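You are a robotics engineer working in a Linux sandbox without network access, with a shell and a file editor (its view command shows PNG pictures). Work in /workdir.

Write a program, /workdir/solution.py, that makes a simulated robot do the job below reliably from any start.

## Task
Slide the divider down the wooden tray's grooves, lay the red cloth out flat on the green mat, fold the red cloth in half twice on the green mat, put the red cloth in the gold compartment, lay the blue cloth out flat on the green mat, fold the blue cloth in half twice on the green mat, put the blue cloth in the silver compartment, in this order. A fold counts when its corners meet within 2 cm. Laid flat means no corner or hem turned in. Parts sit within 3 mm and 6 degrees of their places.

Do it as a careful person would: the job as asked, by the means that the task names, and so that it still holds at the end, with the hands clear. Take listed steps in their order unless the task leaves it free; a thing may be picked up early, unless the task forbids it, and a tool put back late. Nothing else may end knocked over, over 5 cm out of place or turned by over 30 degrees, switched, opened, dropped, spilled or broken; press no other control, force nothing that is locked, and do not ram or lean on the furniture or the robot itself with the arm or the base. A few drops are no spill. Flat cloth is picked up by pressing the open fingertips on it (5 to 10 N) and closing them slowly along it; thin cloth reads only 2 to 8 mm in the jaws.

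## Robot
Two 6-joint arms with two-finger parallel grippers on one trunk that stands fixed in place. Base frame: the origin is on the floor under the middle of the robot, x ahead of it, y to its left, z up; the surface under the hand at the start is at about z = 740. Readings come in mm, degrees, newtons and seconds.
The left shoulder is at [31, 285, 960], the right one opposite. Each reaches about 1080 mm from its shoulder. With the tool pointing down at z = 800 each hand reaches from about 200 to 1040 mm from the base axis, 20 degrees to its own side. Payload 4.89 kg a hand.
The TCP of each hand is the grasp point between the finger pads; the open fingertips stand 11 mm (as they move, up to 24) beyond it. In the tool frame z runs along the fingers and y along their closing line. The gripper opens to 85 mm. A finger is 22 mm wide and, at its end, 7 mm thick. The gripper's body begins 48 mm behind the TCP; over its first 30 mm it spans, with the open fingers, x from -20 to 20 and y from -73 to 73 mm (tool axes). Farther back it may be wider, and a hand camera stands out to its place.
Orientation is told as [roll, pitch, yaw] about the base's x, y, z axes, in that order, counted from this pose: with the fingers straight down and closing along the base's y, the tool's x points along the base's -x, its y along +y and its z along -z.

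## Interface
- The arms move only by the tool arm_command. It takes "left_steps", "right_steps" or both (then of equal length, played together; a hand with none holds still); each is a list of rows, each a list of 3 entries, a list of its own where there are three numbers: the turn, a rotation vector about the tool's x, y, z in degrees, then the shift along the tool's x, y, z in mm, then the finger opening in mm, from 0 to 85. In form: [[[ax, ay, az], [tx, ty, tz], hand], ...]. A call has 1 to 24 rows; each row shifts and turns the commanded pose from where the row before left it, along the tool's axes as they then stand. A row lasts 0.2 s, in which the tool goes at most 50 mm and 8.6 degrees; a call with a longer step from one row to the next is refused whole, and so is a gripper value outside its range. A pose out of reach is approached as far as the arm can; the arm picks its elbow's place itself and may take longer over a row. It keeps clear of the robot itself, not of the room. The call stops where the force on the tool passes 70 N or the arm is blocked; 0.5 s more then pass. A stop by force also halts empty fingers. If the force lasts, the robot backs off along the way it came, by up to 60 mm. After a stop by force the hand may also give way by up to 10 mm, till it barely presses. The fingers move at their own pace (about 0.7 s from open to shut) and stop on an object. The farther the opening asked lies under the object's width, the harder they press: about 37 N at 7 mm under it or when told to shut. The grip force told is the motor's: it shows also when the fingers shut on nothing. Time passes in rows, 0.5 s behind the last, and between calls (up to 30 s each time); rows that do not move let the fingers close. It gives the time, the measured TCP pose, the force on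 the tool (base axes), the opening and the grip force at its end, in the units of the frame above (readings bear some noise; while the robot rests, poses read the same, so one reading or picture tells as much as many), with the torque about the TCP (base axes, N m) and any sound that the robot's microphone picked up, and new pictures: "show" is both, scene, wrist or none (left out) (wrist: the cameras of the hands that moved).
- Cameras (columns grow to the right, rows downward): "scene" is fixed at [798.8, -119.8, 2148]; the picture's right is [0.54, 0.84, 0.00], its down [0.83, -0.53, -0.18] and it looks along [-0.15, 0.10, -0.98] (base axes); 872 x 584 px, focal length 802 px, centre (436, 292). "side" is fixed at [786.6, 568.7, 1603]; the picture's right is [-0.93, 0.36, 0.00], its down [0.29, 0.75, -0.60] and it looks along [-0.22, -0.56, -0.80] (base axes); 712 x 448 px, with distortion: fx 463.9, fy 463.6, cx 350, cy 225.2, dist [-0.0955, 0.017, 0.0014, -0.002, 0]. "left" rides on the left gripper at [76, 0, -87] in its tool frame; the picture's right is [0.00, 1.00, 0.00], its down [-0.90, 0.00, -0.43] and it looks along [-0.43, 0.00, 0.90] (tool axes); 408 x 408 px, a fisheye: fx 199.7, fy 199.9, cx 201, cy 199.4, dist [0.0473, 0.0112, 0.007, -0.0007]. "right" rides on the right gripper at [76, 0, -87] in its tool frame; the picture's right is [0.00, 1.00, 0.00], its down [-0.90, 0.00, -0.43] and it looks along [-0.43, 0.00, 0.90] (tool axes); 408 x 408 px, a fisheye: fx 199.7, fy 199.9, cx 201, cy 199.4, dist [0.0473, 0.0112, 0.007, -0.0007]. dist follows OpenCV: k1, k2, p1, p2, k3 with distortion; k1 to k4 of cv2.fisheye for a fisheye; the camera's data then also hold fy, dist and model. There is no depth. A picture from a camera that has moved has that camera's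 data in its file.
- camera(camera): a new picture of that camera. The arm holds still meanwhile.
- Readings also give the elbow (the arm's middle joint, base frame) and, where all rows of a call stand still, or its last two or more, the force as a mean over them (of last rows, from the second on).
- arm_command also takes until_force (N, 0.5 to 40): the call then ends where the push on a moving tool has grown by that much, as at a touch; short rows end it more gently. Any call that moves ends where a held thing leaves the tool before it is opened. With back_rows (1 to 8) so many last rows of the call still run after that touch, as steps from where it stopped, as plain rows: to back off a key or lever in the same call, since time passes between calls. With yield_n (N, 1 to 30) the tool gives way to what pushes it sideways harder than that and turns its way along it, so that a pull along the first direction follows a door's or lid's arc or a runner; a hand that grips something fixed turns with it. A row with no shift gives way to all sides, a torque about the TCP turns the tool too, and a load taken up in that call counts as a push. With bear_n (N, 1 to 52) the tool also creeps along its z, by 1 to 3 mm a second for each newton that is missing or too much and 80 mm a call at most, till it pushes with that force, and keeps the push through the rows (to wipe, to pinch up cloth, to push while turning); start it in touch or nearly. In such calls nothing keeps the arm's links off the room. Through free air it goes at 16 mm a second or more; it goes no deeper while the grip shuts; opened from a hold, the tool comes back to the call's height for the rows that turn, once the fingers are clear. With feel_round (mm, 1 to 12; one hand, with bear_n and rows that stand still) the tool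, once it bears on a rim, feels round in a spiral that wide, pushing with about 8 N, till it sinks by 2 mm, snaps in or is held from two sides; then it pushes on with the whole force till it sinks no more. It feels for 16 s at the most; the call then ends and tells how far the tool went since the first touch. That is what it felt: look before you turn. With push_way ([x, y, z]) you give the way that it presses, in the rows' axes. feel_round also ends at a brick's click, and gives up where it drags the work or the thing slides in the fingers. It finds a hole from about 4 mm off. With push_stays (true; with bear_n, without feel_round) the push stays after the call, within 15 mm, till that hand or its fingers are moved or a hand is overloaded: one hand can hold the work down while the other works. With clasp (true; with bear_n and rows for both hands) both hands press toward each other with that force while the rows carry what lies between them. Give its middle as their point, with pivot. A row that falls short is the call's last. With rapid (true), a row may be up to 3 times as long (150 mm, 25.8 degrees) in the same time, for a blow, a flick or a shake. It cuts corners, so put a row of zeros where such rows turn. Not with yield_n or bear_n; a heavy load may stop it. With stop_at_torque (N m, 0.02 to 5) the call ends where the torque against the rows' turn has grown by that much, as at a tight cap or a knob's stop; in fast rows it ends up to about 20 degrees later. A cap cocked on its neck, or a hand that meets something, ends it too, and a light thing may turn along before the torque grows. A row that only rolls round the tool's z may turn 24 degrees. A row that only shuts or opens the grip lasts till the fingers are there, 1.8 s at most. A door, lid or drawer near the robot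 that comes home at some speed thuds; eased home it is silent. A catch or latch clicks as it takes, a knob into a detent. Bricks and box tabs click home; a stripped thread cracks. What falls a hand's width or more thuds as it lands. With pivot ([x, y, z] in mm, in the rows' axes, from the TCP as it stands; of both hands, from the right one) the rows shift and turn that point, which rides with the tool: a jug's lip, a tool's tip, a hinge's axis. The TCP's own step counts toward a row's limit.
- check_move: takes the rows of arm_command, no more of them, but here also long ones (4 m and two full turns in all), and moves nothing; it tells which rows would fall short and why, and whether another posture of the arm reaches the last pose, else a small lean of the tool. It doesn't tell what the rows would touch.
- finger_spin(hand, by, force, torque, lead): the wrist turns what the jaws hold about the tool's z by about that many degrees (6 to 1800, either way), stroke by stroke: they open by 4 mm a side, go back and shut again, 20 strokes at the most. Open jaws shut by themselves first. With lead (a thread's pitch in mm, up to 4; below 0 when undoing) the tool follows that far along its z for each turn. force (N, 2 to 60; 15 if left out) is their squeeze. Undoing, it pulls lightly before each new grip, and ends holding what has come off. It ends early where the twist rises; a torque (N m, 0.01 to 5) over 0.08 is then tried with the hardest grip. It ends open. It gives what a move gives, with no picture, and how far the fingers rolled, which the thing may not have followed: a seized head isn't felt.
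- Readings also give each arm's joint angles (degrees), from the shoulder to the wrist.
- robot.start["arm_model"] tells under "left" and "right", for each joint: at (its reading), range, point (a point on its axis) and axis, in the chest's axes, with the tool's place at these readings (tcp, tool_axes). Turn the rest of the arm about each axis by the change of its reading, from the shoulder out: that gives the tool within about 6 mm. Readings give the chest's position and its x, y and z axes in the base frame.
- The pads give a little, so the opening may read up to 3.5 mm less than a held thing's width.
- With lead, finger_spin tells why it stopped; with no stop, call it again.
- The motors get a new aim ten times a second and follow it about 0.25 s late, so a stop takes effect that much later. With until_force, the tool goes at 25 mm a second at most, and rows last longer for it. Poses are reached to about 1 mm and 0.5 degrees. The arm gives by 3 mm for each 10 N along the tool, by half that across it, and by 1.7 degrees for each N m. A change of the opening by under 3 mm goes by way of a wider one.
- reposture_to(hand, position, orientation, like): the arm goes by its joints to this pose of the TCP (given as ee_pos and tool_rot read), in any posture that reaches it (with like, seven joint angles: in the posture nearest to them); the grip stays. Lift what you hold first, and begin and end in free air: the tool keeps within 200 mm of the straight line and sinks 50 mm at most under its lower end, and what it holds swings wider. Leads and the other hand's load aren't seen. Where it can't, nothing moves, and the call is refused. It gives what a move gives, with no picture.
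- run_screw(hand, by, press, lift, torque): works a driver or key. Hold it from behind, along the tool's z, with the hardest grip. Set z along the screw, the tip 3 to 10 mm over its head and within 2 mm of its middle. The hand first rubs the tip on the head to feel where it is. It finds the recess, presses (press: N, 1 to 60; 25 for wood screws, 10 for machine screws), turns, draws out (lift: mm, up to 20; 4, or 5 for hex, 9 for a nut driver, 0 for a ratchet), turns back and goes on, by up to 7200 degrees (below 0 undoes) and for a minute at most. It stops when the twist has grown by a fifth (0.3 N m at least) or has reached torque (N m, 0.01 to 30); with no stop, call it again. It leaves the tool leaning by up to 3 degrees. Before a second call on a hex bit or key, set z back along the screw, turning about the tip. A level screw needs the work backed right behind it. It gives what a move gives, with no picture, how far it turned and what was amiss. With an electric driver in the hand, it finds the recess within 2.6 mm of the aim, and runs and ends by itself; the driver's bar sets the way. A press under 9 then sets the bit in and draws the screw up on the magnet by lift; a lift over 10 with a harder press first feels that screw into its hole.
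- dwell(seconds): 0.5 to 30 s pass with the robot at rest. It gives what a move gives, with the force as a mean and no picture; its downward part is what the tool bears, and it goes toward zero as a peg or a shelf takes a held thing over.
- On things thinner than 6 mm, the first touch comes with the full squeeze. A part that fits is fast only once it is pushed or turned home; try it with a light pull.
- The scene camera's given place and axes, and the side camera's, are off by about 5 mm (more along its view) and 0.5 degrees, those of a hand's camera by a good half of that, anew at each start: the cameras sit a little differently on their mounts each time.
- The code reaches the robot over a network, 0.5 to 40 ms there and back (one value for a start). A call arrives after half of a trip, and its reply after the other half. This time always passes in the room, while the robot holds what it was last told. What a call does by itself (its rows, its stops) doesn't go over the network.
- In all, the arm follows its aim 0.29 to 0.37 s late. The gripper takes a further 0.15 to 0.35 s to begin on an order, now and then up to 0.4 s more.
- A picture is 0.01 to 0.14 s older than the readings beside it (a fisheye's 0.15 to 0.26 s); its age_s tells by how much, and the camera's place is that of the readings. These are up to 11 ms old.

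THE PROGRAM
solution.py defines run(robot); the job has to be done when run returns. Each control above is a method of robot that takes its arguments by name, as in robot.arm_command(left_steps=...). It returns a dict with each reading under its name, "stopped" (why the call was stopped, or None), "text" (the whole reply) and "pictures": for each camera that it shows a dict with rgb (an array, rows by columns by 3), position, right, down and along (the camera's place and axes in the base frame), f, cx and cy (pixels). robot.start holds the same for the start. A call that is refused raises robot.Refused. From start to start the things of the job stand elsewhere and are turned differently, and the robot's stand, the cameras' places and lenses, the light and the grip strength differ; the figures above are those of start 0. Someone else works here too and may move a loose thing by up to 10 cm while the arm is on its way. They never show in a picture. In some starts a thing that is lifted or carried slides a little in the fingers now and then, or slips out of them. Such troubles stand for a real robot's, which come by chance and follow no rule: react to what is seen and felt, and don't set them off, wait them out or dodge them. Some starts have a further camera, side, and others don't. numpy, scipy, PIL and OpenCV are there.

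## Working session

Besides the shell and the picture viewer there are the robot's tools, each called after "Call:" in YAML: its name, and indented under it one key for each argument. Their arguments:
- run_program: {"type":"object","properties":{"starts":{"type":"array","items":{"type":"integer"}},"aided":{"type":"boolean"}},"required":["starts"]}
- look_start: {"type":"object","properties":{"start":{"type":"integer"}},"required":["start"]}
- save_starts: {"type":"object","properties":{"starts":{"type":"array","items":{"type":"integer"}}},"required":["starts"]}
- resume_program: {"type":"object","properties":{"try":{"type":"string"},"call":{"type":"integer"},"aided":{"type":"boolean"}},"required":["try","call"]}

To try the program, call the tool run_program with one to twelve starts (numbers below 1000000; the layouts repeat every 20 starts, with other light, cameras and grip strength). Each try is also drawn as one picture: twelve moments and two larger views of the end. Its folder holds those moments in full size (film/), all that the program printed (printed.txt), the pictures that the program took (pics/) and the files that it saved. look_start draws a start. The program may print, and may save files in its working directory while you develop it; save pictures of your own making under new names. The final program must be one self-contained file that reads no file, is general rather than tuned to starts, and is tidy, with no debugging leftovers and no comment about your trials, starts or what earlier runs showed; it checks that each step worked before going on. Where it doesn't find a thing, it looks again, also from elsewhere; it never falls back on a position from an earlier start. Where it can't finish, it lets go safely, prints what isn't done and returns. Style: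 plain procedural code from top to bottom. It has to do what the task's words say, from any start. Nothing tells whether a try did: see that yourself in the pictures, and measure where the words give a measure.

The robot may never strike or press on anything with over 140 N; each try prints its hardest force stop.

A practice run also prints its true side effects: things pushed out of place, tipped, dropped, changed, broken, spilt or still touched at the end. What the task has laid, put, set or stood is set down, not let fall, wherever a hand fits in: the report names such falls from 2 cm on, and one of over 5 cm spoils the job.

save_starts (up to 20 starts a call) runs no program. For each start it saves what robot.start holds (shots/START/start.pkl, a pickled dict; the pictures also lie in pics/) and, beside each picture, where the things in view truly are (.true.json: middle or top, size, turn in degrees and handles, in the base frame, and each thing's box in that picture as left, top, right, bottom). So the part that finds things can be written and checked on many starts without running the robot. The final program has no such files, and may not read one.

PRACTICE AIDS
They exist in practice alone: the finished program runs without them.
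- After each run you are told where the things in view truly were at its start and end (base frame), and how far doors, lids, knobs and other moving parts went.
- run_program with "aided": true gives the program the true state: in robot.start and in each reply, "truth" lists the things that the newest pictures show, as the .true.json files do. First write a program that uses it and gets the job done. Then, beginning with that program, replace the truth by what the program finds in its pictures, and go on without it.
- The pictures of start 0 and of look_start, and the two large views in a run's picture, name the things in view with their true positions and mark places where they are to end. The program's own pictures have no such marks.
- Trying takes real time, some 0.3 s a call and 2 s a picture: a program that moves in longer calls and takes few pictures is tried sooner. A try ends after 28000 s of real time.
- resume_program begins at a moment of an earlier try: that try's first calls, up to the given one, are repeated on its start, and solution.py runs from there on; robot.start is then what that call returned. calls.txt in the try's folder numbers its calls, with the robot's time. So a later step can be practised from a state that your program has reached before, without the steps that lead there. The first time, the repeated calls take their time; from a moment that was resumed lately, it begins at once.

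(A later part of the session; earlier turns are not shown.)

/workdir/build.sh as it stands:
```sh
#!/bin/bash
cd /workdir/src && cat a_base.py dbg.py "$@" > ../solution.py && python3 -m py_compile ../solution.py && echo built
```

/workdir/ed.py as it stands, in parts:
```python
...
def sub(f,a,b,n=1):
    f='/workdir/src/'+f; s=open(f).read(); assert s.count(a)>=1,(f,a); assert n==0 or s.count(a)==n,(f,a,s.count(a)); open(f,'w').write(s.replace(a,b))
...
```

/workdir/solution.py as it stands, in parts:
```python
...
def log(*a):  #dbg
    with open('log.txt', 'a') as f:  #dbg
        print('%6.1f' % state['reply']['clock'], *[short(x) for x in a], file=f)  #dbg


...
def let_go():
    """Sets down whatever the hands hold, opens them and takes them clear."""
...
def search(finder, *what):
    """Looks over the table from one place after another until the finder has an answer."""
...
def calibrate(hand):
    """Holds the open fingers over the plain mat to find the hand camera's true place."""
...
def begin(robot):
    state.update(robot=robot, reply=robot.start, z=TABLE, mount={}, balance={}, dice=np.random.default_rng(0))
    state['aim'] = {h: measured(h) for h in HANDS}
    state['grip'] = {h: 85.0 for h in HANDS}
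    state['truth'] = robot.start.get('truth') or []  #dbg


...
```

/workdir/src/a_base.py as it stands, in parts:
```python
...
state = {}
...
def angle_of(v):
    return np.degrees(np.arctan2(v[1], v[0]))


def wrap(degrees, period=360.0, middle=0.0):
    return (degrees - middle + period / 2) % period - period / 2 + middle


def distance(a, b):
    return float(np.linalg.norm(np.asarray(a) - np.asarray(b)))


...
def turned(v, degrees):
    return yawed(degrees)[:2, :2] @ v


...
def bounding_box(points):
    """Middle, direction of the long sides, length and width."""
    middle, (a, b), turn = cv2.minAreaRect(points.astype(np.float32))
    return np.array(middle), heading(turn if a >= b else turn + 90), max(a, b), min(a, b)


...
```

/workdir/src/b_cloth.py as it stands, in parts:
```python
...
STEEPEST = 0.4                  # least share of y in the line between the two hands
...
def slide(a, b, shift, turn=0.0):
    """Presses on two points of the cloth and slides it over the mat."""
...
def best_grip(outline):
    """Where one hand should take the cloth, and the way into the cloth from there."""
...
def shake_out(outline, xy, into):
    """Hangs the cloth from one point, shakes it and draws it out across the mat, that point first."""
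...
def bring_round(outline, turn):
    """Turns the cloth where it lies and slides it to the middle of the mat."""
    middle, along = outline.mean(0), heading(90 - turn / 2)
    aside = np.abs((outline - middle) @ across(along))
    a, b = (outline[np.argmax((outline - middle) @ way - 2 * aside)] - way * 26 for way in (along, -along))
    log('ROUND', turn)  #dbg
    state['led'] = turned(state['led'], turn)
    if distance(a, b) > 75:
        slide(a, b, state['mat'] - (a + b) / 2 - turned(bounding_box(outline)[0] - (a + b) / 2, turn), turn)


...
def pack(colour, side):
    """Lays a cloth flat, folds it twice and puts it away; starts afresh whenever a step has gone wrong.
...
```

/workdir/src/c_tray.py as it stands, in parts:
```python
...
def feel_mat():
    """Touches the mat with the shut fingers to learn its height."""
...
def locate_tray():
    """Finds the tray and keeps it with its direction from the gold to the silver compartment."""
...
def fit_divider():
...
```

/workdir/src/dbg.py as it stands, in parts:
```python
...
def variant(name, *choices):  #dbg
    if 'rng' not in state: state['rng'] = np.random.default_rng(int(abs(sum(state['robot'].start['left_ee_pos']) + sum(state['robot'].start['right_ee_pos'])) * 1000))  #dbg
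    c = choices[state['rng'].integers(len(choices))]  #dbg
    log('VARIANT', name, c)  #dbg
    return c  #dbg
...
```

```bash
cd /workdir; sed -n 520,800p src/b_cloth.py; cat src/dbg.py; cat src/z_run.py; cat src/e15.py
```

```text
                  ((middle + high) / 2, top, turn / 2, span, 0), (high, top, 0, span, 0)], rest=1)
    if span < CLOTH - 37 and holds(HANDS):
        carry(spots, [(high, top, 0, 1.1 * CLOTH, 0)], until_force=3)
        log('SPAN', distance(tip_of('left'), tip_of('right')) - 4, 'from', span)  #dbg
        span = hands_apart() - 4
    if holds(HANDS):
        carry(spots, [(high, top + up, 0, span, 0) for up in (60, 0, 60, 0)], step=150, rapid=True)
    carry(spots, [(start, top, 0, span, 0), (start, hang + 18, 0, span, 0), (start + way * 45, hang - 5, 0, span, 0),
                  (end - way * 20, 45, 0, span, 0), (end + way * 8, 24, 0, span, 0)], step=35, rest=1)
    carry(spots, [(end - way * 8, 6, 0, span, 0)], step=10)
    iron_out(HANDS, opening, way, 6)
    state.update(missed=[], dropped=end, led=way)
    return way


def smooth(outline, drawn):
    """Draws the cloth back by the two corners that trailed, which rolls out the hem that led."""
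    corners, strays = four_corners(outline)
    k = np.argmin(side_middles(corners) @ drawn)
    a, b = corners[k], corners[(k + 1) % 4]
    along, inward = unit(b - a), across(unit(b - a))
    length = min(75, MAT_HALF[0] - 8 - max(abs(corner[0] - state['mat'][0]) for corner in (a, b)))
    if coverage(outline) < 0.68 or strays[k] > 15 or length < 20 or distance(a, b) < 190:
        return False
    log('SMOOTH', length)  #dbg
    a, b = (corner + inward * 10 + way * (14 + 2.5 * max(0, distance(corner, nearest(outline, corner)) - 4))
            for corner, way in ((a, along), (b, -along)))
    slide(a, b, -inward * length)
    return True


def stretch(outline, futile, least):
    """Pulls the shortest line across a spread cloth taut, which opens pleats. Returns its direction, or None."""
    flaps = [(corner, distance(corner, nearest(outline, corner))) for corner in four_corners(outline)[0]]
    lines = [(short, a, b) for short, a, b in chords(outline)
             if least < short < 32 and all(abs(unit(a - b) @ way) < 0.9 for way in futile)
             and all(min(distance(a, xy), distance(b, xy)) > 20 + 1.5 * size for xy, size in flaps if size > 7)]
    if not lines:
        return None
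    short, a, b = max(lines, key=lambda line: line[0])
    along = unit(a - b)
    log('STRETCH', short, a, b)  #dbg
    draw_apart(a - along * 8, b + along * 8, short + 8)
    return along


def brush(outline, hinge, outward, size):
    """Turns a flap back with the pad of one finger and irons it, while the other hand holds the cloth down."""
    opening = size + 22
    rim = outline[np.argmin((outline - hinge) @ outward + 0.5 * np.abs((outline - hinge) @ across(outward)))]
    hold = rim + unit(outline.mean(0) - rim) * 25
    hand = 'left' if hinge[1] > hold[1] else 'right'
    axes = down(wrap(angle_of(outward) + 90, 180, -45 * SIDE[hand]))
    log('BRUSH', hand, hinge, outward, size, hold)  #dbg
    start = hinge + outward * (opening / 2 - size - 9)
    move({hand: [(None, None, opening)], other(hand): [(None, None, 4)]})
    if touch({hand: (start, axes), other(hand): (hold, parked(other(hand))[1])}, None, 4):
        bear([other(hand)], 7, push_stays=True)
        path = [(0, 0.6), (11, 0.6), (11 + 0.3 * size, 0.45 * size), (8 + size, 0.55 * size), (13 + size, 2)]
        move({hand: [shifted(hand, outward * run, height) for run, height in path]}, step=2 + size / 8, rest=1)
        bear([hand], 5)
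        move({hand: [shifted(hand, outward * min(size, 7))]}, step=3, rest=1, bear_n=5)
        lift_off(HANDS)


def hem_towards(outline, way):
    """The side of a spread cloth that faces this way: its ends, the left one first, and the way into the cloth."""
    corners = four_corners(outline)[0]
    k = np.argmax(side_middles(corners) @ way)
    a, b = corners[k], corners[(k + 1) % 4]
    return (*left_first(a, b), across(unit(b - a)))


def turn_over(colour, outline, way):
    """Folds the cloth so that its longer part lies face down. Returns its outline and the hem of that part."""
    log('TURNOVER', way)  #dbg
    fold_across(outline, way, 55, 38)
    folded = look_at_cloth(colour, state['mat'], tag='over')
    outline = outline if folded is None else folded
    return outline, hem_towards(outline, -way)


def next_hem(colour, outline, flap, attempt):
    """The outline of a spread cloth and the hem by which to lay it anew, so that a flap hangs free and trails.
    A flap that doesn't show is brought to the top. Now and then the hem is None, for a fresh start from a corner."""
    if attempt % 6 == 5:
        return outline, None
    if flap is None:
        hem = best_hem(outline, 3) if attempt < 2 else None
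        way = heading(180 * state['dice'].integers(2) + state['dice'].uniform(-55, 55))
        return outline, hem or hem_towards(outline, way)
    way = heading(180 * (flap[0][0] > outline.mean(0)[0]))
    if attempt % 3 == 0 and not shows(flap):
        return turn_over(colour, outline, way)
    return outline, hem_towards(outline, way)


def lay_flat(colour, drawn):
    """Works the cloth until it lies flat on the mat; returns its outline, or None."""
    state.update(missed=[], dropped=np.zeros(2), led=np.zeros(2), tries=-1)
    attempt, leeway, futile, brushed, pulled, before = 0, 2, [], [], None, 0
    while state['reply']['clock'] < PATIENCE:
        budget()  #dbg
        state['tries'] = (state['tries'] + 1) % 20
        outline = find_cloth(colour, state['mat'], tag='it%d' % state['tries'])
        if outline is None:
            return None
        flaw = unevenness(outline)
        flap = find_flap(outline) if flaw < 60 else None
        log('FLAW', 99 if flaw > 99 else flaw, coverage(outline), 'leeway', leeway)  #dbg
        if pulled is not None and area(outline) < before + 250:
            futile.append(pulled)
        smoothed = drawn is not None and flaw > 5 and smooth(outline, drawn)
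        drawn, pulled, before = None, None, area(outline)
        if smoothed:
            continue
        if 7 < flaw < 33 and (pulled := stretch(outline, futile, 11 if flap else 5.5)) is not None:
            continue
        if (flap and flap[2] < 25 and len(brushed) < 3 and all(distance(flap[0], xy) > 50 for xy in brushed)
                and (attempt % 3 or flap[2] < 12 or shows(flap))):
            brushed.append(flap[0])
            brush(outline, *flap)
            continue
        if flaw < min(9 + attempt, 13) and flap is None:
            if on_mat(outline):
                return outline
            bring_round(outline, -wrap(angle_of(bounding_box(outline)[1]), 90))
            futile = []
            continue
        spread = coverage(outline) > 0.925
        if distance(outline.mean(0), state['mat']) > 160 or bounding_box(outline)[2] < 175:
            hem = None
        elif spread:
            outline, hem = next_hem(colour, outline, flap, attempt)
        else:
            hem = best_hem(outline, leeway + 3 * (coverage(outline) > 0.7))
        log('HEM', hem)  #dbg
        if hem is not None and abs(hem[2][0]) < STEEPEST:
            bring_round(outline, wrap(45 * np.sign(hem[2][1]) - angle_of(hem[2])))
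            futile, brushed = [heading(0), heading(45), heading(90), heading(135)], [np.zeros(2)] * 3
            leeway -= 0.5
            continue
        attempt, futile, brushed = attempt + spread, [], []
        if hem is None:
            shake_out(outline, *best_grip(outline))
            leeway = max(leeway, 1) + 1.5
        else:
            drawn = lay_by_hem(outline, *hem)
            leeway = min(leeway, 3) - 1 if coverage(outline) < 0.6 else 2
    return None


# ---------------------------------------------------------------- folding and putting away

def strip_middle(outline, opening):
    """Where two fingers astride the strip's middle meet its crease, and the way from there to its open edge."""
    a, b = cross_line(outline, heading(45))
    along = unit(a - b)
    fingers = [(a + b) / 2 + across(along) * side * opening / 2 for side in (-1, 1)]
    return np.mean([edge_ahead(outline, xy, -along) for xy in fingers], 0), along


def fold_again(outline, attempt, least):
    """Halves the strip and keeps hold of it. Returns the grip, or None if the jaws read too little for both layers."""
    reach, opening = 78 - attempt, (38, 41, 35)[attempt % 3]
    log('VARIANT kind', (reach, opening))  #dbg
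    crease, along = strip_middle(outline, opening)
    lean = (135 - (reach - 14)) / 4 + 1.5
    spots, _ = side_by_side(crease + along * reach + across(along) * 1.5, crease + along * 14, (lean, lean))
    if not pinch(spots, opening) or not least < opening_of('left') < CROSSWISE:
        iron_out(HANDS, opening)
        return draw_apart(*(crease + along * CLOTH / 4 + across(along) * run for run in (-102, 102)), 20)
    aside = 0.8 * (CLOTH / 2 - reach - 14) / 2
    fold(spots, (CLOTH - opening) / 2, state['mat'] - [CLOTH / 4 - opening / 2, aside], heading(180))
    save(snap('scene'), 'landscene')  #dbg
    return spots, opening / 2, aside


def fold_twice(colour, outline, least):
    """Returns the grip on the packet, which lies on the mat; or None where a fold has gone wrong."""
    fold_across(outline, -heading(45), 10)
    for attempt in range(7):
        outline = look_at_cloth(colour, state['mat'], 195, 3, tag='after' if attempt else 'once')
        if outline is None or not is_halved(outline):
            break
        grip = fold_again(outline, attempt, least)
        if grip:
            return grip
    return None


def compartment(side):
    """Middle of the gold (-1) or silver (1) compartment."""
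    middle, way = state['tray']
    return middle + side * way * (TRAY[0] / 4 - 2)


def take_packet(colour):
    """Checks the packet on the mat and takes it by its crease. Returns the grip, or None."""
    for opening in (34, 42, 29):
        outline = look_at_cloth(colour, state['mat'], 140, 8, tag='again')
        if outline is None or not is_quartered(outline):
            break
        near, far = cross_line(outline, heading(180))
        outward = unit(near - far)
        a, b = cross_line(outline, heading(90))
        a, b = (edge_ahead(outline, xy, outward) - outward * (opening / 2 - 3)
                for xy in (a + unit(b - a) * 17, b + unit(a - b) * 15))
        spots, _ = side_by_side(a, b, (6, 16), -3)
        if pinch(spots, opening, force=8, pinned=-outward) and 2.25 < opening_of('left') < CROSSWISE:
            return spots, opening - 3, 0.0
        iron_out(HANDS, opening, outward)
    return None


def stow(side, spots, flap, aside):
    """Lifts the packet, a flap of which is in the jaws, and draws it over the rim into a compartment."""
    middle, span = (tip_of('left') + tip_of('right')) / 2, hands_apart() - 0.5
    turn, hang = angle_of(tip_of('left') - tip_of('right')) - 90, CLOTH / 2 - flap
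    inward, top = heading(turn), hang + DIVIDER_TOP + 20
    tilt = -np.degrees(np.arcsin(axes_of('left')[:2, 2] @ inward))
    log('STOW', flap, tilt)  #dbg
    carry(spots, [(middle + inward * 15, 40, turn, span, 0.7 * tilt), (middle + inward * 55, hang + 20, turn, span, 0.3 * tilt),
                  (middle + inward * 55, top, turn, span, 0.3 * tilt)], step=30, rest=1)
    goal, turn = state['mat'], 0
    if holds(HANDS):
        turn = wrap(angle_of(state['tray'][1]), 90)
        goal = compartment(side) - heading(turn + 90) * aside
    way = -heading(turn)
    stations = [(-100, hang + DIVIDER_TOP + 4, -28), (-70, hang + RIM - 22, -24), (-5, 55 + (31 - flap) / 2, -14),
                (60 - 0.75 * flap, FLOOR + 14, -7)]
    carry(spots, [(goal - way * 30, top, turn, span, -24)], step=30, rest=2)
    carry(spots, [(goal + way * stations[0][0], stations[0][1], turn, span, stations[0][2])], step=16, rest=2)
    state['aim'] = {h: measured(h) for h in HANDS}
    carry(spots, [(goal + way * run, height, turn, span, tilt) for run, height, tilt in stations[1:]], step=16, rest=2)
    wide = min(flap, 31) - 6
    move({h: [shifted(h, way * stage / 2, opening=stage) for stage in np.linspace(7, wide, 3)]
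          + [(None, None, None)] * 3
          + [shifted(h, way * (wide / 2 + 2), 10), shifted(h, way * (wide / 2 + 10), 32), shifted(h, way * (wide / 2 + 10), 100)]
          for h in HANDS})


def is_stowed(colour, side):
    outline = look_at_cloth(colour, compartment(side), 140, FLOOR + 8, tag='stowed')
    return outline is not None and is_quartered(outline) and distance(bounding_box(outline)[0], compartment(side)) < 25


def unfold(outline):
    """Takes a badly folded cloth by the free edge or the free corner of its top layer and spreads it."""
    corners = four_corners(outline)[0]
    if coverage(outline) > 0.8:
        return None
    if coverage(outline) > 0.44:
        k = np.argmax(side_middles(corners) @ heading(45))
        a, b = corners[k], corners[(k + 1) % 4]
        inward = across(unit(b - a))
        a, b = (xy + inward * np.clip(2 * distance(xy, behind) - 244, 4, 30)
                for xy, behind in ((a, corners[k - 1]), (b, corners[k - 2])))
        return lay_by_hem(outline, *left_first(a, b), inward)
    diagonal = [outermost(outline, 45) - heading(45) * inset for inset in range(42, 90, 3)]
    return shake_out(outline, max(diagonal, key=lambda xy: min(room_at(xy), 48)), -heading(45))


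def pack(colour, side):
    """Lays a cloth flat, folds it twice and puts it away; starts afresh whenever a step has gone wrong.
    Once a neat packet has been spoilt by taking it up again, the hands keep hold of the next one."""
    drawn, keep_hold = None, False
    while (outline := lay_flat(colour, drawn)) is not None and look_at_tray():
        grip = fold_twice(colour, outline, DOUBLED + 0.2 * keep_hold)
        if grip and not (keep_hold and holds(HANDS) and opening_of('left') > DOUBLED):
            release_fold(heading(180))
            grip = take_packet(colour)
        if grip:
            stow(side, *grip)
            keep_hold = True
            if is_stowed(colour, side):
                return True
        outline = find_cloth(colour, compartment(side) if grip else state['mat'], tag='spoilt')
        drawn = None if outline is None else unfold(outline)
    return False

IDS = {(530.2, 182.0): 0, (530.0, 182.6): 1, (558.9, 203.3): 2, (680.9, 247.4): 3, (683.3, 234.6): 4, (526.0, 194.1): 5, (579.3, 181.5): 6, (397.5, 591.0): 7, (559.1, 234.7): 8, (583.7, 130.8): 9, (514.0, 223.3): 10, (542.5, 141.5): 11}  #dbg
def which(robot):  #dbg
    p = robot.start['left_ee_pos']  #dbg
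    return IDS[min(IDS, key=lambda k: abs(k[0] - p[0]) + abs(k[1] - p[1]))]  #dbg
def truth(name):  #dbg
    return next((t for t in state['truth'] if t['name'] == name), None)  #dbg
def keep(picture, xy, colour, outline, tag, marks=()):  #dbg
    n = state['n'] = state.get('n', 0) + 1  #dbg
    t = truth(colour + ' cloth')  #dbg
    pickle.dump(dict(pic=picture, xy=xy, colour=colour, truth=t, tag=tag), open('v%02d.pkl' % n, 'wb'))  #dbg
    im = top_view(picture, xy, 280, 2)[:, :, ::-1].astype(np.uint8).copy()  #dbg
    for q in marks:  #dbg
        cv2.circle(im, tuple(int(v) for v in (q - xy + 280)[::-1]), 6, (0, 255, 255), 1)  #dbg
    cv2.putText(im, '%s %s' % (tag, '%.0f' % (t['top_z'] - 741) if t else ''), (100, 92), 0, 1.0, (0, 255, 255), 2)  #dbg
    cv2.imwrite('v%02d.png' % n, im)  #dbg
    log('LOOK', n, tag, *(['area', area(outline), 'box', np.array(bounding_box(outline)[2:]), 'mid', bounding_box(outline)[0]] if outline is not None else []), *(['top', t['top_z']] if t else []))  #dbg
def film(hands, tag):  #dbg
    for h in hands:  #dbg
        pic = snap(h)  #dbg
        im = cv2.resize(pic['rgb'][140:270, 136:266, ::-1], (200, 200), interpolation=cv2.INTER_CUBIC)  #dbg
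        im = (255 * (im / 255.0) ** 0.7).astype(np.uint8)  #dbg
        cv2.putText(im, '%s %s %.1f' % (h[0], tag, opening_of(h)), (2, 12), 0, 0.45, (0, 255, 255), 1)  #dbg
        n = state['c'] = state.get('c', 0) + 1  #dbg
        cv2.imwrite('c%02d_%s_%s.png' % (n, tag, h), im)  #dbg
def short(x):  #dbg
    if isinstance(x, (tuple, list)): return [short(y) for y in x]  #dbg
    return np.round(x, 3 if np.abs(x).max() <= 1 else 1).tolist() if isinstance(x, (np.ndarray, float, np.floating)) else x  #dbg
def save(picture, tag):  #dbg
    n = state['s'] = state.get('s', 0) + 1  #dbg
    pickle.dump(dict(pic=picture, z=state['z'], truth=state['truth']), open('s%02d_%s.pkl' % (n, tag), 'wb'))  #dbg
def variant(name, *choices):  #dbg
    if 'rng' not in state: state['rng'] = np.random.default_rng(int(abs(sum(state['robot'].start['left_ee_pos']) + sum(state['robot'].start['right_ee_pos'])) * 1000))  #dbg
    c = choices[state['rng'].integers(len(choices))]  #dbg
    log('VARIANT', name, c)  #dbg
    return c  #dbg
def budget():  #dbg
    if state['reply']['clock'] > BUDGET: raise RuntimeError('budget')  #dbg
BUDGET = 600  #dbg
def closeup(xy, direction, lean, height, tag, off=22):  #dbg
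    axes = tilted(across(heading(direction)), lean) @ down(direction - 180)  #dbg
    pose = tip_pose(xy + heading(direction) * off, height, axes, 85)  #dbg
    move({'left': [(pose[0] + [0, 0, 25], axes, 85), pose], 'right': [parked('right')] * 2}, rest=2)  #dbg
    n = state['q'] = state.get('q', 0) + 1  #dbg
    pickle.dump(dict(pic=snap('left'), xy=xy, direction=direction, lean=lean, look=state['n'], z=state['z']), open('q%03d_%s.pkl' % (n, tag), 'wb'))  #dbg
    move({'left': [shifted('left', z=30)]})  #dbg


def get_ready():
    """Finds the mat and the tray, and checks the hand cameras."""
    state['mat'] = search(mat_in)
    if state['mat'] is None:
        return False
    for hand in ('right', 'left'):
        calibrate(hand)
    feel_mat()
    return locate_tray()


def run(robot):
    begin(robot)
    steps = [('finding the mat and the tray', get_ready, ()),
             ('sliding the divider down its grooves', fit_divider, ()),
             ('folding the red cloth and putting it in the gold compartment', pack, ('red', -1)),
             ('folding the blue cloth and putting it in the silver compartment', pack, ('blue', 1))]
    try:
        while steps and steps[0][1](*steps[0][2]):
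            steps.pop(0)
    except robot.Refused as refusal:
        print('The robot refused a move:', refusal)
    except Exception:  #dbg
        log(traceback.format_exc())  #dbg
    let_go()
    for name, _, _ in steps:
        print('Not done:', name)


def get_ready():
    """Finds the mat and the tray, and checks the hand cameras."""
    state['mat'] = search(mat_in)
    if state['mat'] is None:
        return False
    for hand in ('right', 'left'):
        calibrate(hand)
    feel_mat()
    return locate_tray()


def run(robot):
    begin(robot)
    steps = [('finding the mat and the tray', get_ready, ()),
             ('sliding the divider down its grooves', lambda: fit_divider() or True, ()),
             ('folding the red cloth and putting it in the gold compartment', pack, ('red', -1)),
             ('folding the blue cloth and putting it in the silver compartment', pack, ('blue', 1))]
    try:
        while steps and steps[0][1](*steps[0][2]):
            steps.pop(0)
    except robot.Refused as refusal:
        print('The robot refused a move:', refusal)
    except Exception:  #dbg
        log(traceback.format_exc())  #dbg
    let_go()
    for name, _, _ in steps:
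        print('Not done:', name)
```

```bash
cd /workdir; cat src/c_tray.py
```

```text
# ---------------------------------------------------------------- mat, tray and divider

TRAY = (348.0, 176.0)
RIM, FLOOR, WALL = 39.0, 4.0, 6.0
DIVIDER = (163.0, 5.0, 46.0)
DIVIDER_TOP = 49.0              # as it stands in its block


def mat_in(picture):
    patches = outlines(coloured(picture, top_view(picture, AHEAD, 550, 0), 'green'), AHEAD, 60000)
    return bounding_box(max(patches, key=area))[0] if patches else None


def feel_mat():
    """Touches the mat with the shut fingers to learn its height."""
    hand = 'left'
    move({hand: [(at(state['mat'], state['z'] + TIP + 40), None, 0)]}, rest=2)
    if move({hand: [shifted(hand, z=-70)]}, step=4, until_force=3):
        state['z'] = place_of(hand)[2] - TIP + 0.3 * state['reply'][hand + '_wrist_force'][2]
    log('MAT Z', state['z'])  #dbg
    move({hand: [shifted(hand, z=90)]})


def tray_in(picture):
    """Middle and long direction of the wooden frame that fits the tray best."""
    wood = coloured(picture, top_view(picture, AHEAD, 600, RIM / 2), 'wood').astype(np.float32)
    wood = cv2.resize(wood[:-1, :-1], (300, 300), interpolation=cv2.INTER_AREA)
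    grid = np.dstack(np.meshgrid(*[np.arange(-220, 221, 4)] * 2, indexing='ij'))
    best, best_score = None, 0.4
    for turn in range(-90, 90, 3):
        way = heading(turn)
        out = np.maximum(np.abs(grid @ way) - TRAY[0] / 2, np.abs(grid @ across(way)) - TRAY[1] / 2) + WALL / 2
        frame, beside = np.abs(out) < 5, np.abs(np.abs(out) - 30) < 5
        score = cv2.filter2D(wood, -1, frame / frame.sum() - beside / beside.sum(), borderType=cv2.BORDER_CONSTANT)
        if score.max() > best_score:
            cell = np.array(np.unravel_index(score.argmax(), score.shape))
            best, best_score = (AHEAD + 4 * cell - 598, way), score.max()
    log('TRAY SCORE', best_score)  #dbg
    return best


def wood_edge(picture, middle, outward, stations, reach, height):
    """The straight line at which wood ends, sought at stations along an edge through middle; or None."""
    steps = np.arange(-reach, reach, 0.25)
    view = plane_view(picture, middle, across(outward), stations, -steps, height)
    wood = coloured(picture, view, 'wood')
    change = np.linalg.norm(gaussian_filter1d(view, 2, axis=1, order=1), axis=2)
    points = []
    for station, is_wood, steep in zip(stations, wood, change):
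        ends = np.nonzero(is_wood[:-1] & ~is_wood[1:])[0]
        ends = [end for end in ends if 6 < end < len(steps) - 8 and is_wood[end - 6:end].all()]
        if ends:
            k = ends[0] - 6 + np.argmax(steep[ends[0] - 6:ends[0] + 7])
            points.append(middle + station * across(outward) + steps[k] * outward)
    points = np.array(points)
    for limit in (6, 3, 1.5, 0.8):
        if len(points) < 0.3 * len(stations):
            return None
        x, y, x0, y0 = cv2.fitLine(points.astype(np.float32), cv2.DIST_L1, 0, 0.01, 0.01).ravel()
        points = points[np.abs((points - [x0, y0]) @ across([x, y])) < limit]
    return fit_line(points) if len(points) > 1 else None


def measure_tray(picture, middle, way):
    """The tray's exact middle and direction from its rim, seen from above; or None."""
    for reach in (20, 6):
        lines = []
        for k in range(4):
            outward, half = turned(way, 90 * k), TRAY[1 - k % 2] / 2 - 12
            lines.append(wood_edge(picture, middle + outward * TRAY[k % 2] / 2, outward,
                                   np.arange(-half, half, 1.5), reach, RIM))
        if any(line is None for line in lines):
            return None
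        a, b, c, d = [crossing(lines[k - 1], lines[k]) for k in range(4)]
        middle, way = crossing((a, c - a), (b, d - b)), unit(a + b - c - d)
    size = np.array([distance(a + b, c + d), distance(a + d, b + c)]) / 2
    log('TRAY', middle, angle_of(way), size)  #dbg
    return (middle, way) if np.abs(size / TRAY - 1).max() < 0.04 else None


def read_labels(picture, middle, way):
    """1 if the gold compartment lies along way, -1 if against it, else None. GOLD is the stouter word."""
    slenderness = []
    for sign in (1, -1):
        grey = plane_view(picture, middle + sign * way * TRAY[0] / 4, way,
                          np.arange(-55.0, 55), np.arange(-66.0, 66), FLOOR)[..., 1]
        ink = np.argwhere(grey < 0.68 * cv2.dilate(cv2.blur(grey, (5, 5)), np.ones((21, 21))))
        if len(ink) < 150:
            return None
        extent = np.diff(np.percentile(ink, [2, 98], axis=0), axis=0)
        slenderness.append(extent.max() / extent.min())
    log('LABELS', slenderness)  #dbg
    return None if max(slenderness) < 1.12 * min(slenderness) else 1 if slenderness[0] < slenderness[1] else -1


def hand_yaw(way):
    """Yaw at which the left hand's fingers close across way."""
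    return wrap(angle_of(way), 180, -80)


def look_at_tray():
    """Measures the tray where it was last seen, or else seeks it. Returns the picture, or None."""
    for height in (150, 190, 130):
        middle, way = state['tray']
        yaw = hand_yaw(across(way))
        picture = view_from('left', middle + heading(yaw) * 50, height, yaw)
        save(picture, 'tray')  #dbg
        tray = measure_tray(picture, middle, way)
        rough = tray or search(tray_in)
        if rough is not None:
            state['tray'] = (rough[0], rough[1] * np.sign(rough[1] @ way))
        if tray is not None:
            return picture
    return None


def locate_tray():
    """Finds the tray and keeps it with its direction from the gold to the silver compartment."""
    for _ in range(3):
        state['tray'] = search(tray_in)
        picture = state['tray'] and look_at_tray()
        gold = picture and read_labels(picture, *state['tray'])
        if gold:
            state['tray'] = (state['tray'][0], -gold * state['tray'][1])
            return True
    return False


def divider_in(picture):
    """Rough middle and direction of the divider's top edge: the slim piece of wood nearest to the mat."""
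    found = []
    wood = coloured(picture, top_view(picture, state['mat'], 480, state['top']), 'wood')
    for outline in outlines(wood, state['mat'], 500):
        hull = cv2.convexHull(outline.astype(np.float32))[:, 0].astype(float)
        spans = np.linalg.norm(hull[:, None] - hull, axis=2)
        a, b = hull[list(np.unravel_index(spans.argmax(), spans.shape))]
        if abs(spans.max() - DIVIDER[0]) < 30 and bounding_box(outline)[3] < 90:
            found.append(((a + b) / 2, unit(a - b)))
    found = [bar for bar in found if distance(bar[0], state['mat']) < 420]
    return min(found, key=lambda bar: distance(bar[0], state['mat']), default=None)


def measure_divider(picture, middle, way, stations, height):
    """Middle and direction of the divider's top edge, seen end-on from over the end that lies against way."""
    sides = [wood_edge(picture, middle, sign * across(way), -sign * stations, 14, height) for sign in (1, -1)]
    if any(side is None for side in sides):
        return None
    way = unit(sum(side[1] * np.sign(side[1] @ way) for side in sides))
    a, b = [crossing(side, (middle, across(way))) for side in sides]
    middle = (a + b) / 2
    end = wood_edge(picture, middle - way * DIVIDER[0] / 2, -way, np.linspace(-1.2, 1.2, 7), 25, height)
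    log('BAR', 'width', distance(a, b), 'end', end and end[0])  #dbg
    if end is None or not 3 < distance(a, b) < 12:
        return None
    return middle + way * ((end[0] - middle) @ way + DIVIDER[0] / 2), way


ENDS = np.r_[-76:-50, 50:76].astype(float)


def pick_divider():
    """Takes the standing divider by the middle of its top edge."""
    hand, aim, unseen = 'left', None, 0
    for _ in range(8):
        aim = aim or search(divider_in)
        if aim is None or unseen == 3:
            return False
        yaw = hand_yaw(aim[1])
        picture = view_from(hand, aim[0], state['top'] + 60, yaw)
        save(picture, 'divider')  #dbg
        seen = measure_divider(picture, aim[0], heading(yaw), ENDS, state['top'])
        log('DIVIDER', seen and seen[0], seen and angle_of(seen[1]), *[(t['centre'], t['yaw']) for t in [truth('dark divider')] if t])  #dbg
        if seen is None or distance(seen[0], aim[0]) > 4 or abs(seen[1] @ across(aim[1])) > 0.03:
            aim, unseen = seen or divider_in(picture), unseen + (seen is None)
            continue
        grasp = at(seen[0], state['z'] + state['top'])
        move({hand: [(grasp + [0, 0, 35], down(hand_yaw(seen[1])), 30)]})
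        if not move({hand: [(grasp, None, None)]}, step=5, rest=2, until_force=8):
            move({hand: [(None, None, 10), (None, None, 0)]}, rest=2)
            if 1 < opening_of(hand) < 8:
                move({hand: [shifted(hand, z=20)]}, step=8)
                state['top'] = DIVIDER[2]
                move({hand: [shifted(hand, z=60)]})
                if opening_of(hand) > 1:
                    return True
        move({hand: [(None, None, 30), shifted(hand, z=90)]})
        aim = None
    return False


def plate_in(picture):
    """Both ends of the divider's broad face, which are the higher the wider they look; or None."""
    dark = coloured(picture, top_view(picture, state['mat'], 480, DIVIDER[1]), 'dark wood').astype(np.uint8)
    dark = cv2.morphologyEx(dark, cv2.MORPH_OPEN, cv2.getStructuringElement(cv2.MORPH_ELLIPSE, (15, 15)))
    for outline in sorted(outlines(dark, state['mat'], 3000), key=area, reverse=True):
        middle, way, length, width = bounding_box(outline)
        if 90 < length < 260 and 35 < width < 90:
            along, aside = (outline - middle) @ way, (outline - middle) @ across(way)
            sides = [(np.abs(along) < 0.38 * length) & (sign * aside > 0) for sign in (1, -1)]
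            ends = []
            for end in (-length / 2, length / 2):
                a, b = (np.polyval(np.polyfit(along[side], aside[side], 1), end) for side in sides)
                ray = at(middle + way * end + across(way) * (a + b) / 2, state['z'] + DIVIDER[1]) - picture['position']
                ends.append(picture['position'] + ray * min(1, DIVIDER[2] / max(a - b - 1, 1)))
            return np.array(ends)
    return None


def find_fallen_divider():
    """The middle of the fallen divider's upper face and the direction of its length; or None."""
    ends = search(plate_in)
    for _ in range(2):
        if ends is None:
            return None
        yaw = hand_yaw((ends[1] - ends[0])[:2])
        picture = view_from('left', ends.mean(0)[:2] + heading(yaw) * CAMERA_PLACE[0], 135, yaw)
        save(picture, 'plate')  #dbg
        ends = plate_in(picture)
        log('PLATE', ends, *[(t['centre'], t['yaw'], t['tilt']) for t in [truth('dark divider')] if t])  #dbg
    if ends is None or abs(distance(*ends) - DIVIDER[0]) > 30:
        return None
    if ends[:, 2].max() < state['z'] + 22:
        ends[:, 2] = state['z'] + DIVIDER[1]
    return ends.mean(0), unit(ends[1] - ends[0])


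def grip_width(hand, point, way):
    """Grips the fallen divider across its width at a point of its upper face, and lifts it."""
    yaw = wrap(angle_of(way), 180, -45 * SIDE[hand])
    axes = tilted(across(unit(way[:2])), -np.degrees(np.arcsin(way[2]))) @ down(yaw)
    inward = axes[:, 2]
    move({hand: [(point - inward * 130, axes, 64), (point - inward * 32, None, None)],
          other(hand): [parked(other(hand))] * 2}, rest=1)
    move({hand: [(point - inward * 5, None, None)]}, step=3, until_force=3)
    relief = 3.5 + 0.3 * max(0, state['reply'][hand + '_wrist_force'][2])
    move({hand: [(place_of(hand) - inward * relief, None, None), (None, None, 52), (None, None, 36)]}, rest=3)
    held = 40 < opening_of(hand) < 50
    log('WIDTH', opening_of(hand))  #dbg
    move({hand: [shifted(hand, z=20, opening=None if held else 64), shifted(hand, z=110)]}, step=20)
    return held and opening_of(hand) > 40


def hand_over():
    """Passes the divider from the right hand, which has it by its width, to the left, which takes its top edge."""
    way, middle = heading(20), at(state['mat'], state['z'] + 150)
    giver, taker = tilted(way, 45) @ down(20), tilted(way, -45) @ down(-160)
    edge = middle - taker[:, 2] * DIVIDER[2] / 2
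    move({'right': [(middle - at(way, 0) * 58 - giver[:, 2] * 20.5, giver, None)],
          'left': [(edge - taker[:, 2] * 150, taker, 30)]}, step=35)
    if opening_of('right') > 40 and not move({'left': [(edge - taker[:, 2] * 40, None, None)]}, rest=1):
        if not move({'left': [(edge, None, None)]}, step=5, rest=1, until_force=8):
            move({'left': [(None, None, 10), (None, None, 0)]}, rest=2)
    taken = 1 < opening_of('left') < 8
    log('HANDOVER', opening_of('left'), opening_of('right'))  #dbg
    if taken:
        move({'right': [(None, None, 66)]}, rest=2)
        move({'right': [(place_of('right') - giver[:, 2] * 90, None, None), parked('right')]})
    else:
        move({'left': [(None, None, 30), (edge - taker[:, 2] * 150, None, None), parked('left')]})
    return taken


def lay_divider(hand):
    """Lays the divider, held by its width, on the middle of the mat."""
    axes = down(20)
    move({hand: [(at(state['mat'], state['z'] + 130), axes, None), (at(state['mat'], state['z'] + 60), None, None)]},
         step=35)
    move({hand: [(at(state['mat'], state['z'] + TIP - 1), None, None)]}, step=5, rest=1, until_force=15)
    move({hand: [(None, None, 64), (None, None, 64), shifted(hand, z=100)]})


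def stand_divider():
    """Stands the divider, held by its top edge, on the mat and lets go of it."""
    hand, z = 'left', state['z'] + DIVIDER[2]
    axes = down(hand_yaw(across(state['tray'][1])))
    move({hand: [(at(state['mat'], z + RIM + 45), axes, None), (at(state['mat'], z + 25), None, None)]}, step=35)
    move({hand: [(at(state['mat'], z - 8), None, None)]}, step=4, until_force=6)
    move({hand: [(None, None, 9)]}, rest=2)
    move({hand: [(None, None, 30), shifted(hand, z=70)]}, step=20)


def raise_divider():
    """Brings a fallen divider to the middle of the mat, or from there onto its edge. False if none lies about."""
    found = find_fallen_divider()
    if found is None:
        return False
    middle, way = found
    if way[2] != 0 or distance(middle[:2], state['mat']) > 130:
        if grip_width('left', middle, way):
            lay_divider('left')
    elif grip_width('right', middle - at(heading(wrap(angle_of(way), 180, 45)), 0) * 58, way):
        stand_divider() if hand_over() else lay_divider('right')
    return True


def divider_pose(point, offset, height, yaw, pitch=0.0):
    """Waypoint that brings a point of the held divider, given in the tool frame, to offset and height."""
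    axes = tilted(across(heading(yaw)), -pitch) @ down(yaw)
    return at(offset, state['z'] + height) - axes @ point, axes, None


def enter_grooves(middle, way):
    """Feels for the far groove with one corner of the divider, levels it and slides it down."""
    hand, yaw = 'left', hand_yaw(across(way))
    along = heading(yaw)
    corner = np.array([DIVIDER[0] / 2, 0, DIVIDER[2] - 7])
    move({hand: [(at(middle, place_of(hand)[2]), down(yaw), None)]}, step=20)
    if move({hand: [(at(middle, state['z'] + RIM + DIVIDER[2] + 14), None, None)]}, step=5, until_force=4):
        return
    for aside in (0, 2.5, -2.5, 5, -5):
        wall = middle + way * aside - along * (TRAY[1] / 2 - WALL)
        for _ in range(2):
            settle({hand: [divider_pose(corner, wall + along * 4, RIM + 12, yaw, 5)]}, step=20)
        free = state['reply'][hand + '_wrist_force'][2]
        stopped = move({hand: [divider_pose(corner, wall + along * 4, RIM, yaw, 5)]}, step=3, rest=2, until_force=2.5)
        log('ENTER', aside, stopped is not None, state['reply'][hand + '_wrist_force'][2] - free)  #dbg
        if not stopped and state['reply'][hand + '_wrist_force'][2] < free + 2:
            break
    else:
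        return
    move({hand: [divider_pose(corner, wall - along * 1.0, RIM, yaw, 5)]}, step=2, rest=1)
    level = [divider_pose(corner, wall - along * 1.5, RIM, yaw, pitch) for pitch in (4, 3, 2, 1, 0)]
    if not move({hand: level}, rest=1, until_force=6):
        move({hand: [divider_pose(corner, wall - along * 1.0, FLOOR + 1, yaw)]}, step=4, until_force=12)


def insert_divider():
    """Carries the held divider over the tray and slides it down the grooves to the floor."""
    hand, clear = 'left', state['z'] + RIM + DIVIDER[2] + 45
    for _ in range(3):
        middle, way = state['tray']
        move({hand: [(at(middle - way * 25, clear), down(hand_yaw(across(way))), None)]}, step=35, rest=3)
        picture = snap(hand)
        save(picture, 'hover')  #dbg
        tray = measure_tray(picture, middle, way)
        log('HELD', opening_of(hand), *[(t['centre'], t['yaw'], t['tilt']) for t in [truth('dark divider'), truth('wooden cloth tray')] if t])  #dbg
        if opening_of(hand) < 1:
            return False
        if tray is not None:
            state['tray'] = tray
            enter_grooves(*tray)
            depth = place_of(hand)[2] - DIVIDER[2] - state['z'] - FLOOR
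            log('DEPTH', depth)  #dbg
            if depth < 8:
                move({hand: [(None, None, 30)]}, rest=1)
                move({hand: [shifted(hand, z=60)]}, step=20)
                return True
            break
        rough = tray_in(picture)
        if rough is not None:
            state['tray'] = (rough[0], rough[1] * np.sign(rough[1] @ way))
    move({hand: [(at(place_of(hand), clear), None, None)]}, step=15)
    stand_divider()
    return False


def divider_seated():
    """Checks that the divider stands across the tray's middle, and presses it home."""
    hand = 'left'
    middle, way = state['tray']
    yaw = hand_yaw(across(way))
    picture = view_from(hand, middle, 120, yaw)
    save(picture, 'seated')  #dbg
    state['tray'] = middle, way = measure_tray(picture, middle, way) or state['tray']
    bar = measure_divider(picture, middle, heading(yaw), np.arange(-62.0, 62), FLOOR + DIVIDER[2])
    if bar is None or abs((bar[0] - middle) @ way) > 3 or abs(bar[1] @ way) > 0.04:
        return False
    top = state['z'] + FLOOR + DIVIDER[2] + TIP
    move({hand: [(at(middle, top + 14), down(yaw + 90), 0)]}, rest=1)
    touched = move({hand: [(at(middle, top - 9), None, None)]}, step=3, until_force=12)
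    proud = place_of(hand)[2] - top
    log('PROUD', touched is not None, proud)  #dbg
    move({hand: [shifted(hand, z=60)]})
    return bool(touched) and proud < 2.5


def fit_divider():
    state['top'], inserted = DIVIDER_TOP, False
    for attempt in range(10):
        if attempt and raise_divider():
            continue
        inserted |= pick_divider() and insert_divider()
        if inserted and divider_seated():
            return True
    return False
```

```bash
cd /workdir; cat ed.py; python3 - <<'E'
from ed import sub, subfn
sub('b_cloth.py', '''    """Turns the cloth where it lies and slides it to the middle of the mat."""''', '''    """Turns the cloth where it lies and slides it to the middle of the mat. False if it is too narrow for two hands."""''')
sub('b_cloth.py', '''    state['led'] = turned(state['led'], turn)
    if distance(a, b) > 75:
        slide(a, b, state['mat'] - (a + b) / 2 - turned(bounding_box(outline)[0] - (a + b) / 2, turn), turn)
''', '''    if distance(a, b) < 75:
        return False
    state['led'] = turned(state['led'], turn)
    slide(a, b, state['mat'] - (a + b) / 2 - turned(bounding_box(outline)[0] - (a + b) / 2, turn), turn)
    return True
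''')
sub('b_cloth.py', '''        if hem is not None and abs(hem[2][0]) < STEEPEST:
            bring_round(outline, wrap(45 * np.sign(hem[2][1]) - angle_of(hem[2])))
            futile''', '''        steep = hem is not None and abs(hem[2][0]) < STEEPEST
        if steep and bring_round(outline, wrap(45 * np.sign(hem[2][1]) - angle_of(hem[2]))):
            futile''')
sub('b_cloth.py', '''        if hem is None:
            shake_out(outline, *best_grip(outline))''', '''        if hem is None or steep:
            shake_out(outline, *best_grip(outline))''')
E
./build.sh c_tray.py b_cloth.py e13.py; python3 mock.py 1 runs/027_start33/v06.pkl runs/027_start33/v07.pkl runs/029_start15/v08.pkl runs/029_start15/v10.pkl | grep -v -E ' move |MEASURES|MOMENT' | tail -30; nproc
```

```text
import re
def sub(f,a,b,n=1):
    f='/workdir/src/'+f; s=open(f).read(); assert s.count(a)>=1,(f,a); assert n==0 or s.count(a)==n,(f,a,s.count(a)); open(f,'w').write(s.replace(a,b))
def subfn(f,name,new):
    f='/workdir/src/'+f; s=open(f).read(); m=re.search(r'^def %s\(.*?(?=^def |^# -----|^[A-Z_]+ = |\Z)'%name,s,re.S|re.M); assert m,name
    open(f,'w').write(s[:m.start()]+(new.strip('\n')+'\n\n\n' if new else '')+s[m.end():])
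built
 555.7 FLAW 99 0.23 leeway 26.0
 555.7 HEM None
 555.7 SHAKE [673.0, -310.7] 0
 562.6 PINCH [2.4] [40]
 579.0 LOOK 39 it17 top 794.0
 581.9 SEARCH cloth_in left 0 [719.3, -295.7]
 584.8 LOOK 40 pile area 14868.6 box [138.8, 137.9] mid [722.3, -308.2] top 794.0
 584.8 FLAW 99 0.23 leeway 27.5
 584.8 HEM None
 584.8 SHAKE [673.0, -310.7] 0
 591.7 PINCH [2.4] [40]
 606.0 Traceback (most recent call last):
  File "/workdir/solution.py", line 1618, in run
    while steps and steps[0][1](*steps[0][2]):
                    ~~~~~~~~~~~^^^^^^^^^^^^^^
  File "/workdir/mock.py", line 50, in <lambda>
    pk=m.pack; m.pack=lambda c,sd: pk(os.environ.get('COLOUR',c),int(os.environ.get('SIDE',sd)))
                                   ~~^^^^^^^^^^^^^^^^^^^^^^^^^^^^^^^^^^^^^^^^^^^^^^^^^^^^^^^^^^^
  File "/workdir/solution.py", line 1585, in pack
    while (outline := lay_flat(colour, drawn)) is not None and look_at_tray():
                      ~~~~~~~~^^^^^^^^^^^^^^^
  File "/workdir/solution.py", line 1420, in lay_flat
    budget()  #dbg
    ~~~~~~^^
  File "/workdir/solution.py", line 399, in budget
    if state['reply']['clock'] > BUDGET: raise RuntimeError('budget')  #dbg
                                         ^^^^^^^^^^^^^^^^^^^^^^^^^^^^
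RuntimeError: budget


2
```

```bash
cd /workdir; cat src/e13.py | tail -16; python3 - <<'E'
from ed import sub, subfn
sub('b_cloth.py', '''    drawn, keep_hold = None, False
''', '''    drawn, keep_hold = None, False
    keep_hold = state.get('hold', False)  #dbg
''')
E
cat > src/e30.py <<'E'


def get_ready():
    """Finds the mat and the tray, and checks the hand cameras."""
    state['mat'] = search(mat_in)
    if state['mat'] is None:
        return False
    for hand in ('right', 'left'):
        calibrate(hand)
    feel_mat()
    return locate_tray()


def run(robot):
    begin(robot)
    state['hold'] = True
    try:
        get_ready()
        log('DIVIDER DONE', fit_divider())
        order = [('red', -1), ('blue', 1)][::variant('order', 1, -1)]
        for colour, side in order:
            log('PACKED', colour, pack(colour, side))
    except Exception:
        log(traceback.format_exc())
    let_go()
E
sed -i 's/^BUDGET = 600/BUDGET = 640/' src/dbg.py; ./build.sh c_tray.py b_cloth.py e30.py; cp solution.py dev/e030.py; cp src/b_cloth.py src/b_cloth_030.py; python3 -m pyflakes solution.py 2>/dev/null | head
```

```text
def run(robot):
    begin(robot)
    steps = [('finding the mat and the tray', get_ready, ()),
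             ('folding the red cloth and putting it in the gold compartment', pack, ('red', -1)),
             ('folding the blue cloth and putting it in the silver compartment', pack, ('blue', 1))]
    try:
        while steps and steps[0][1](*steps[0][2]):
            steps.pop(0)
    except robot.Refused as refusal:
        print('The robot refused a move:', refusal)
    except Exception:  #dbg
        log(traceback.format_exc())  #dbg
    let_go()
    for name, _, _ in steps:
        print('Not done:', name)
built
```

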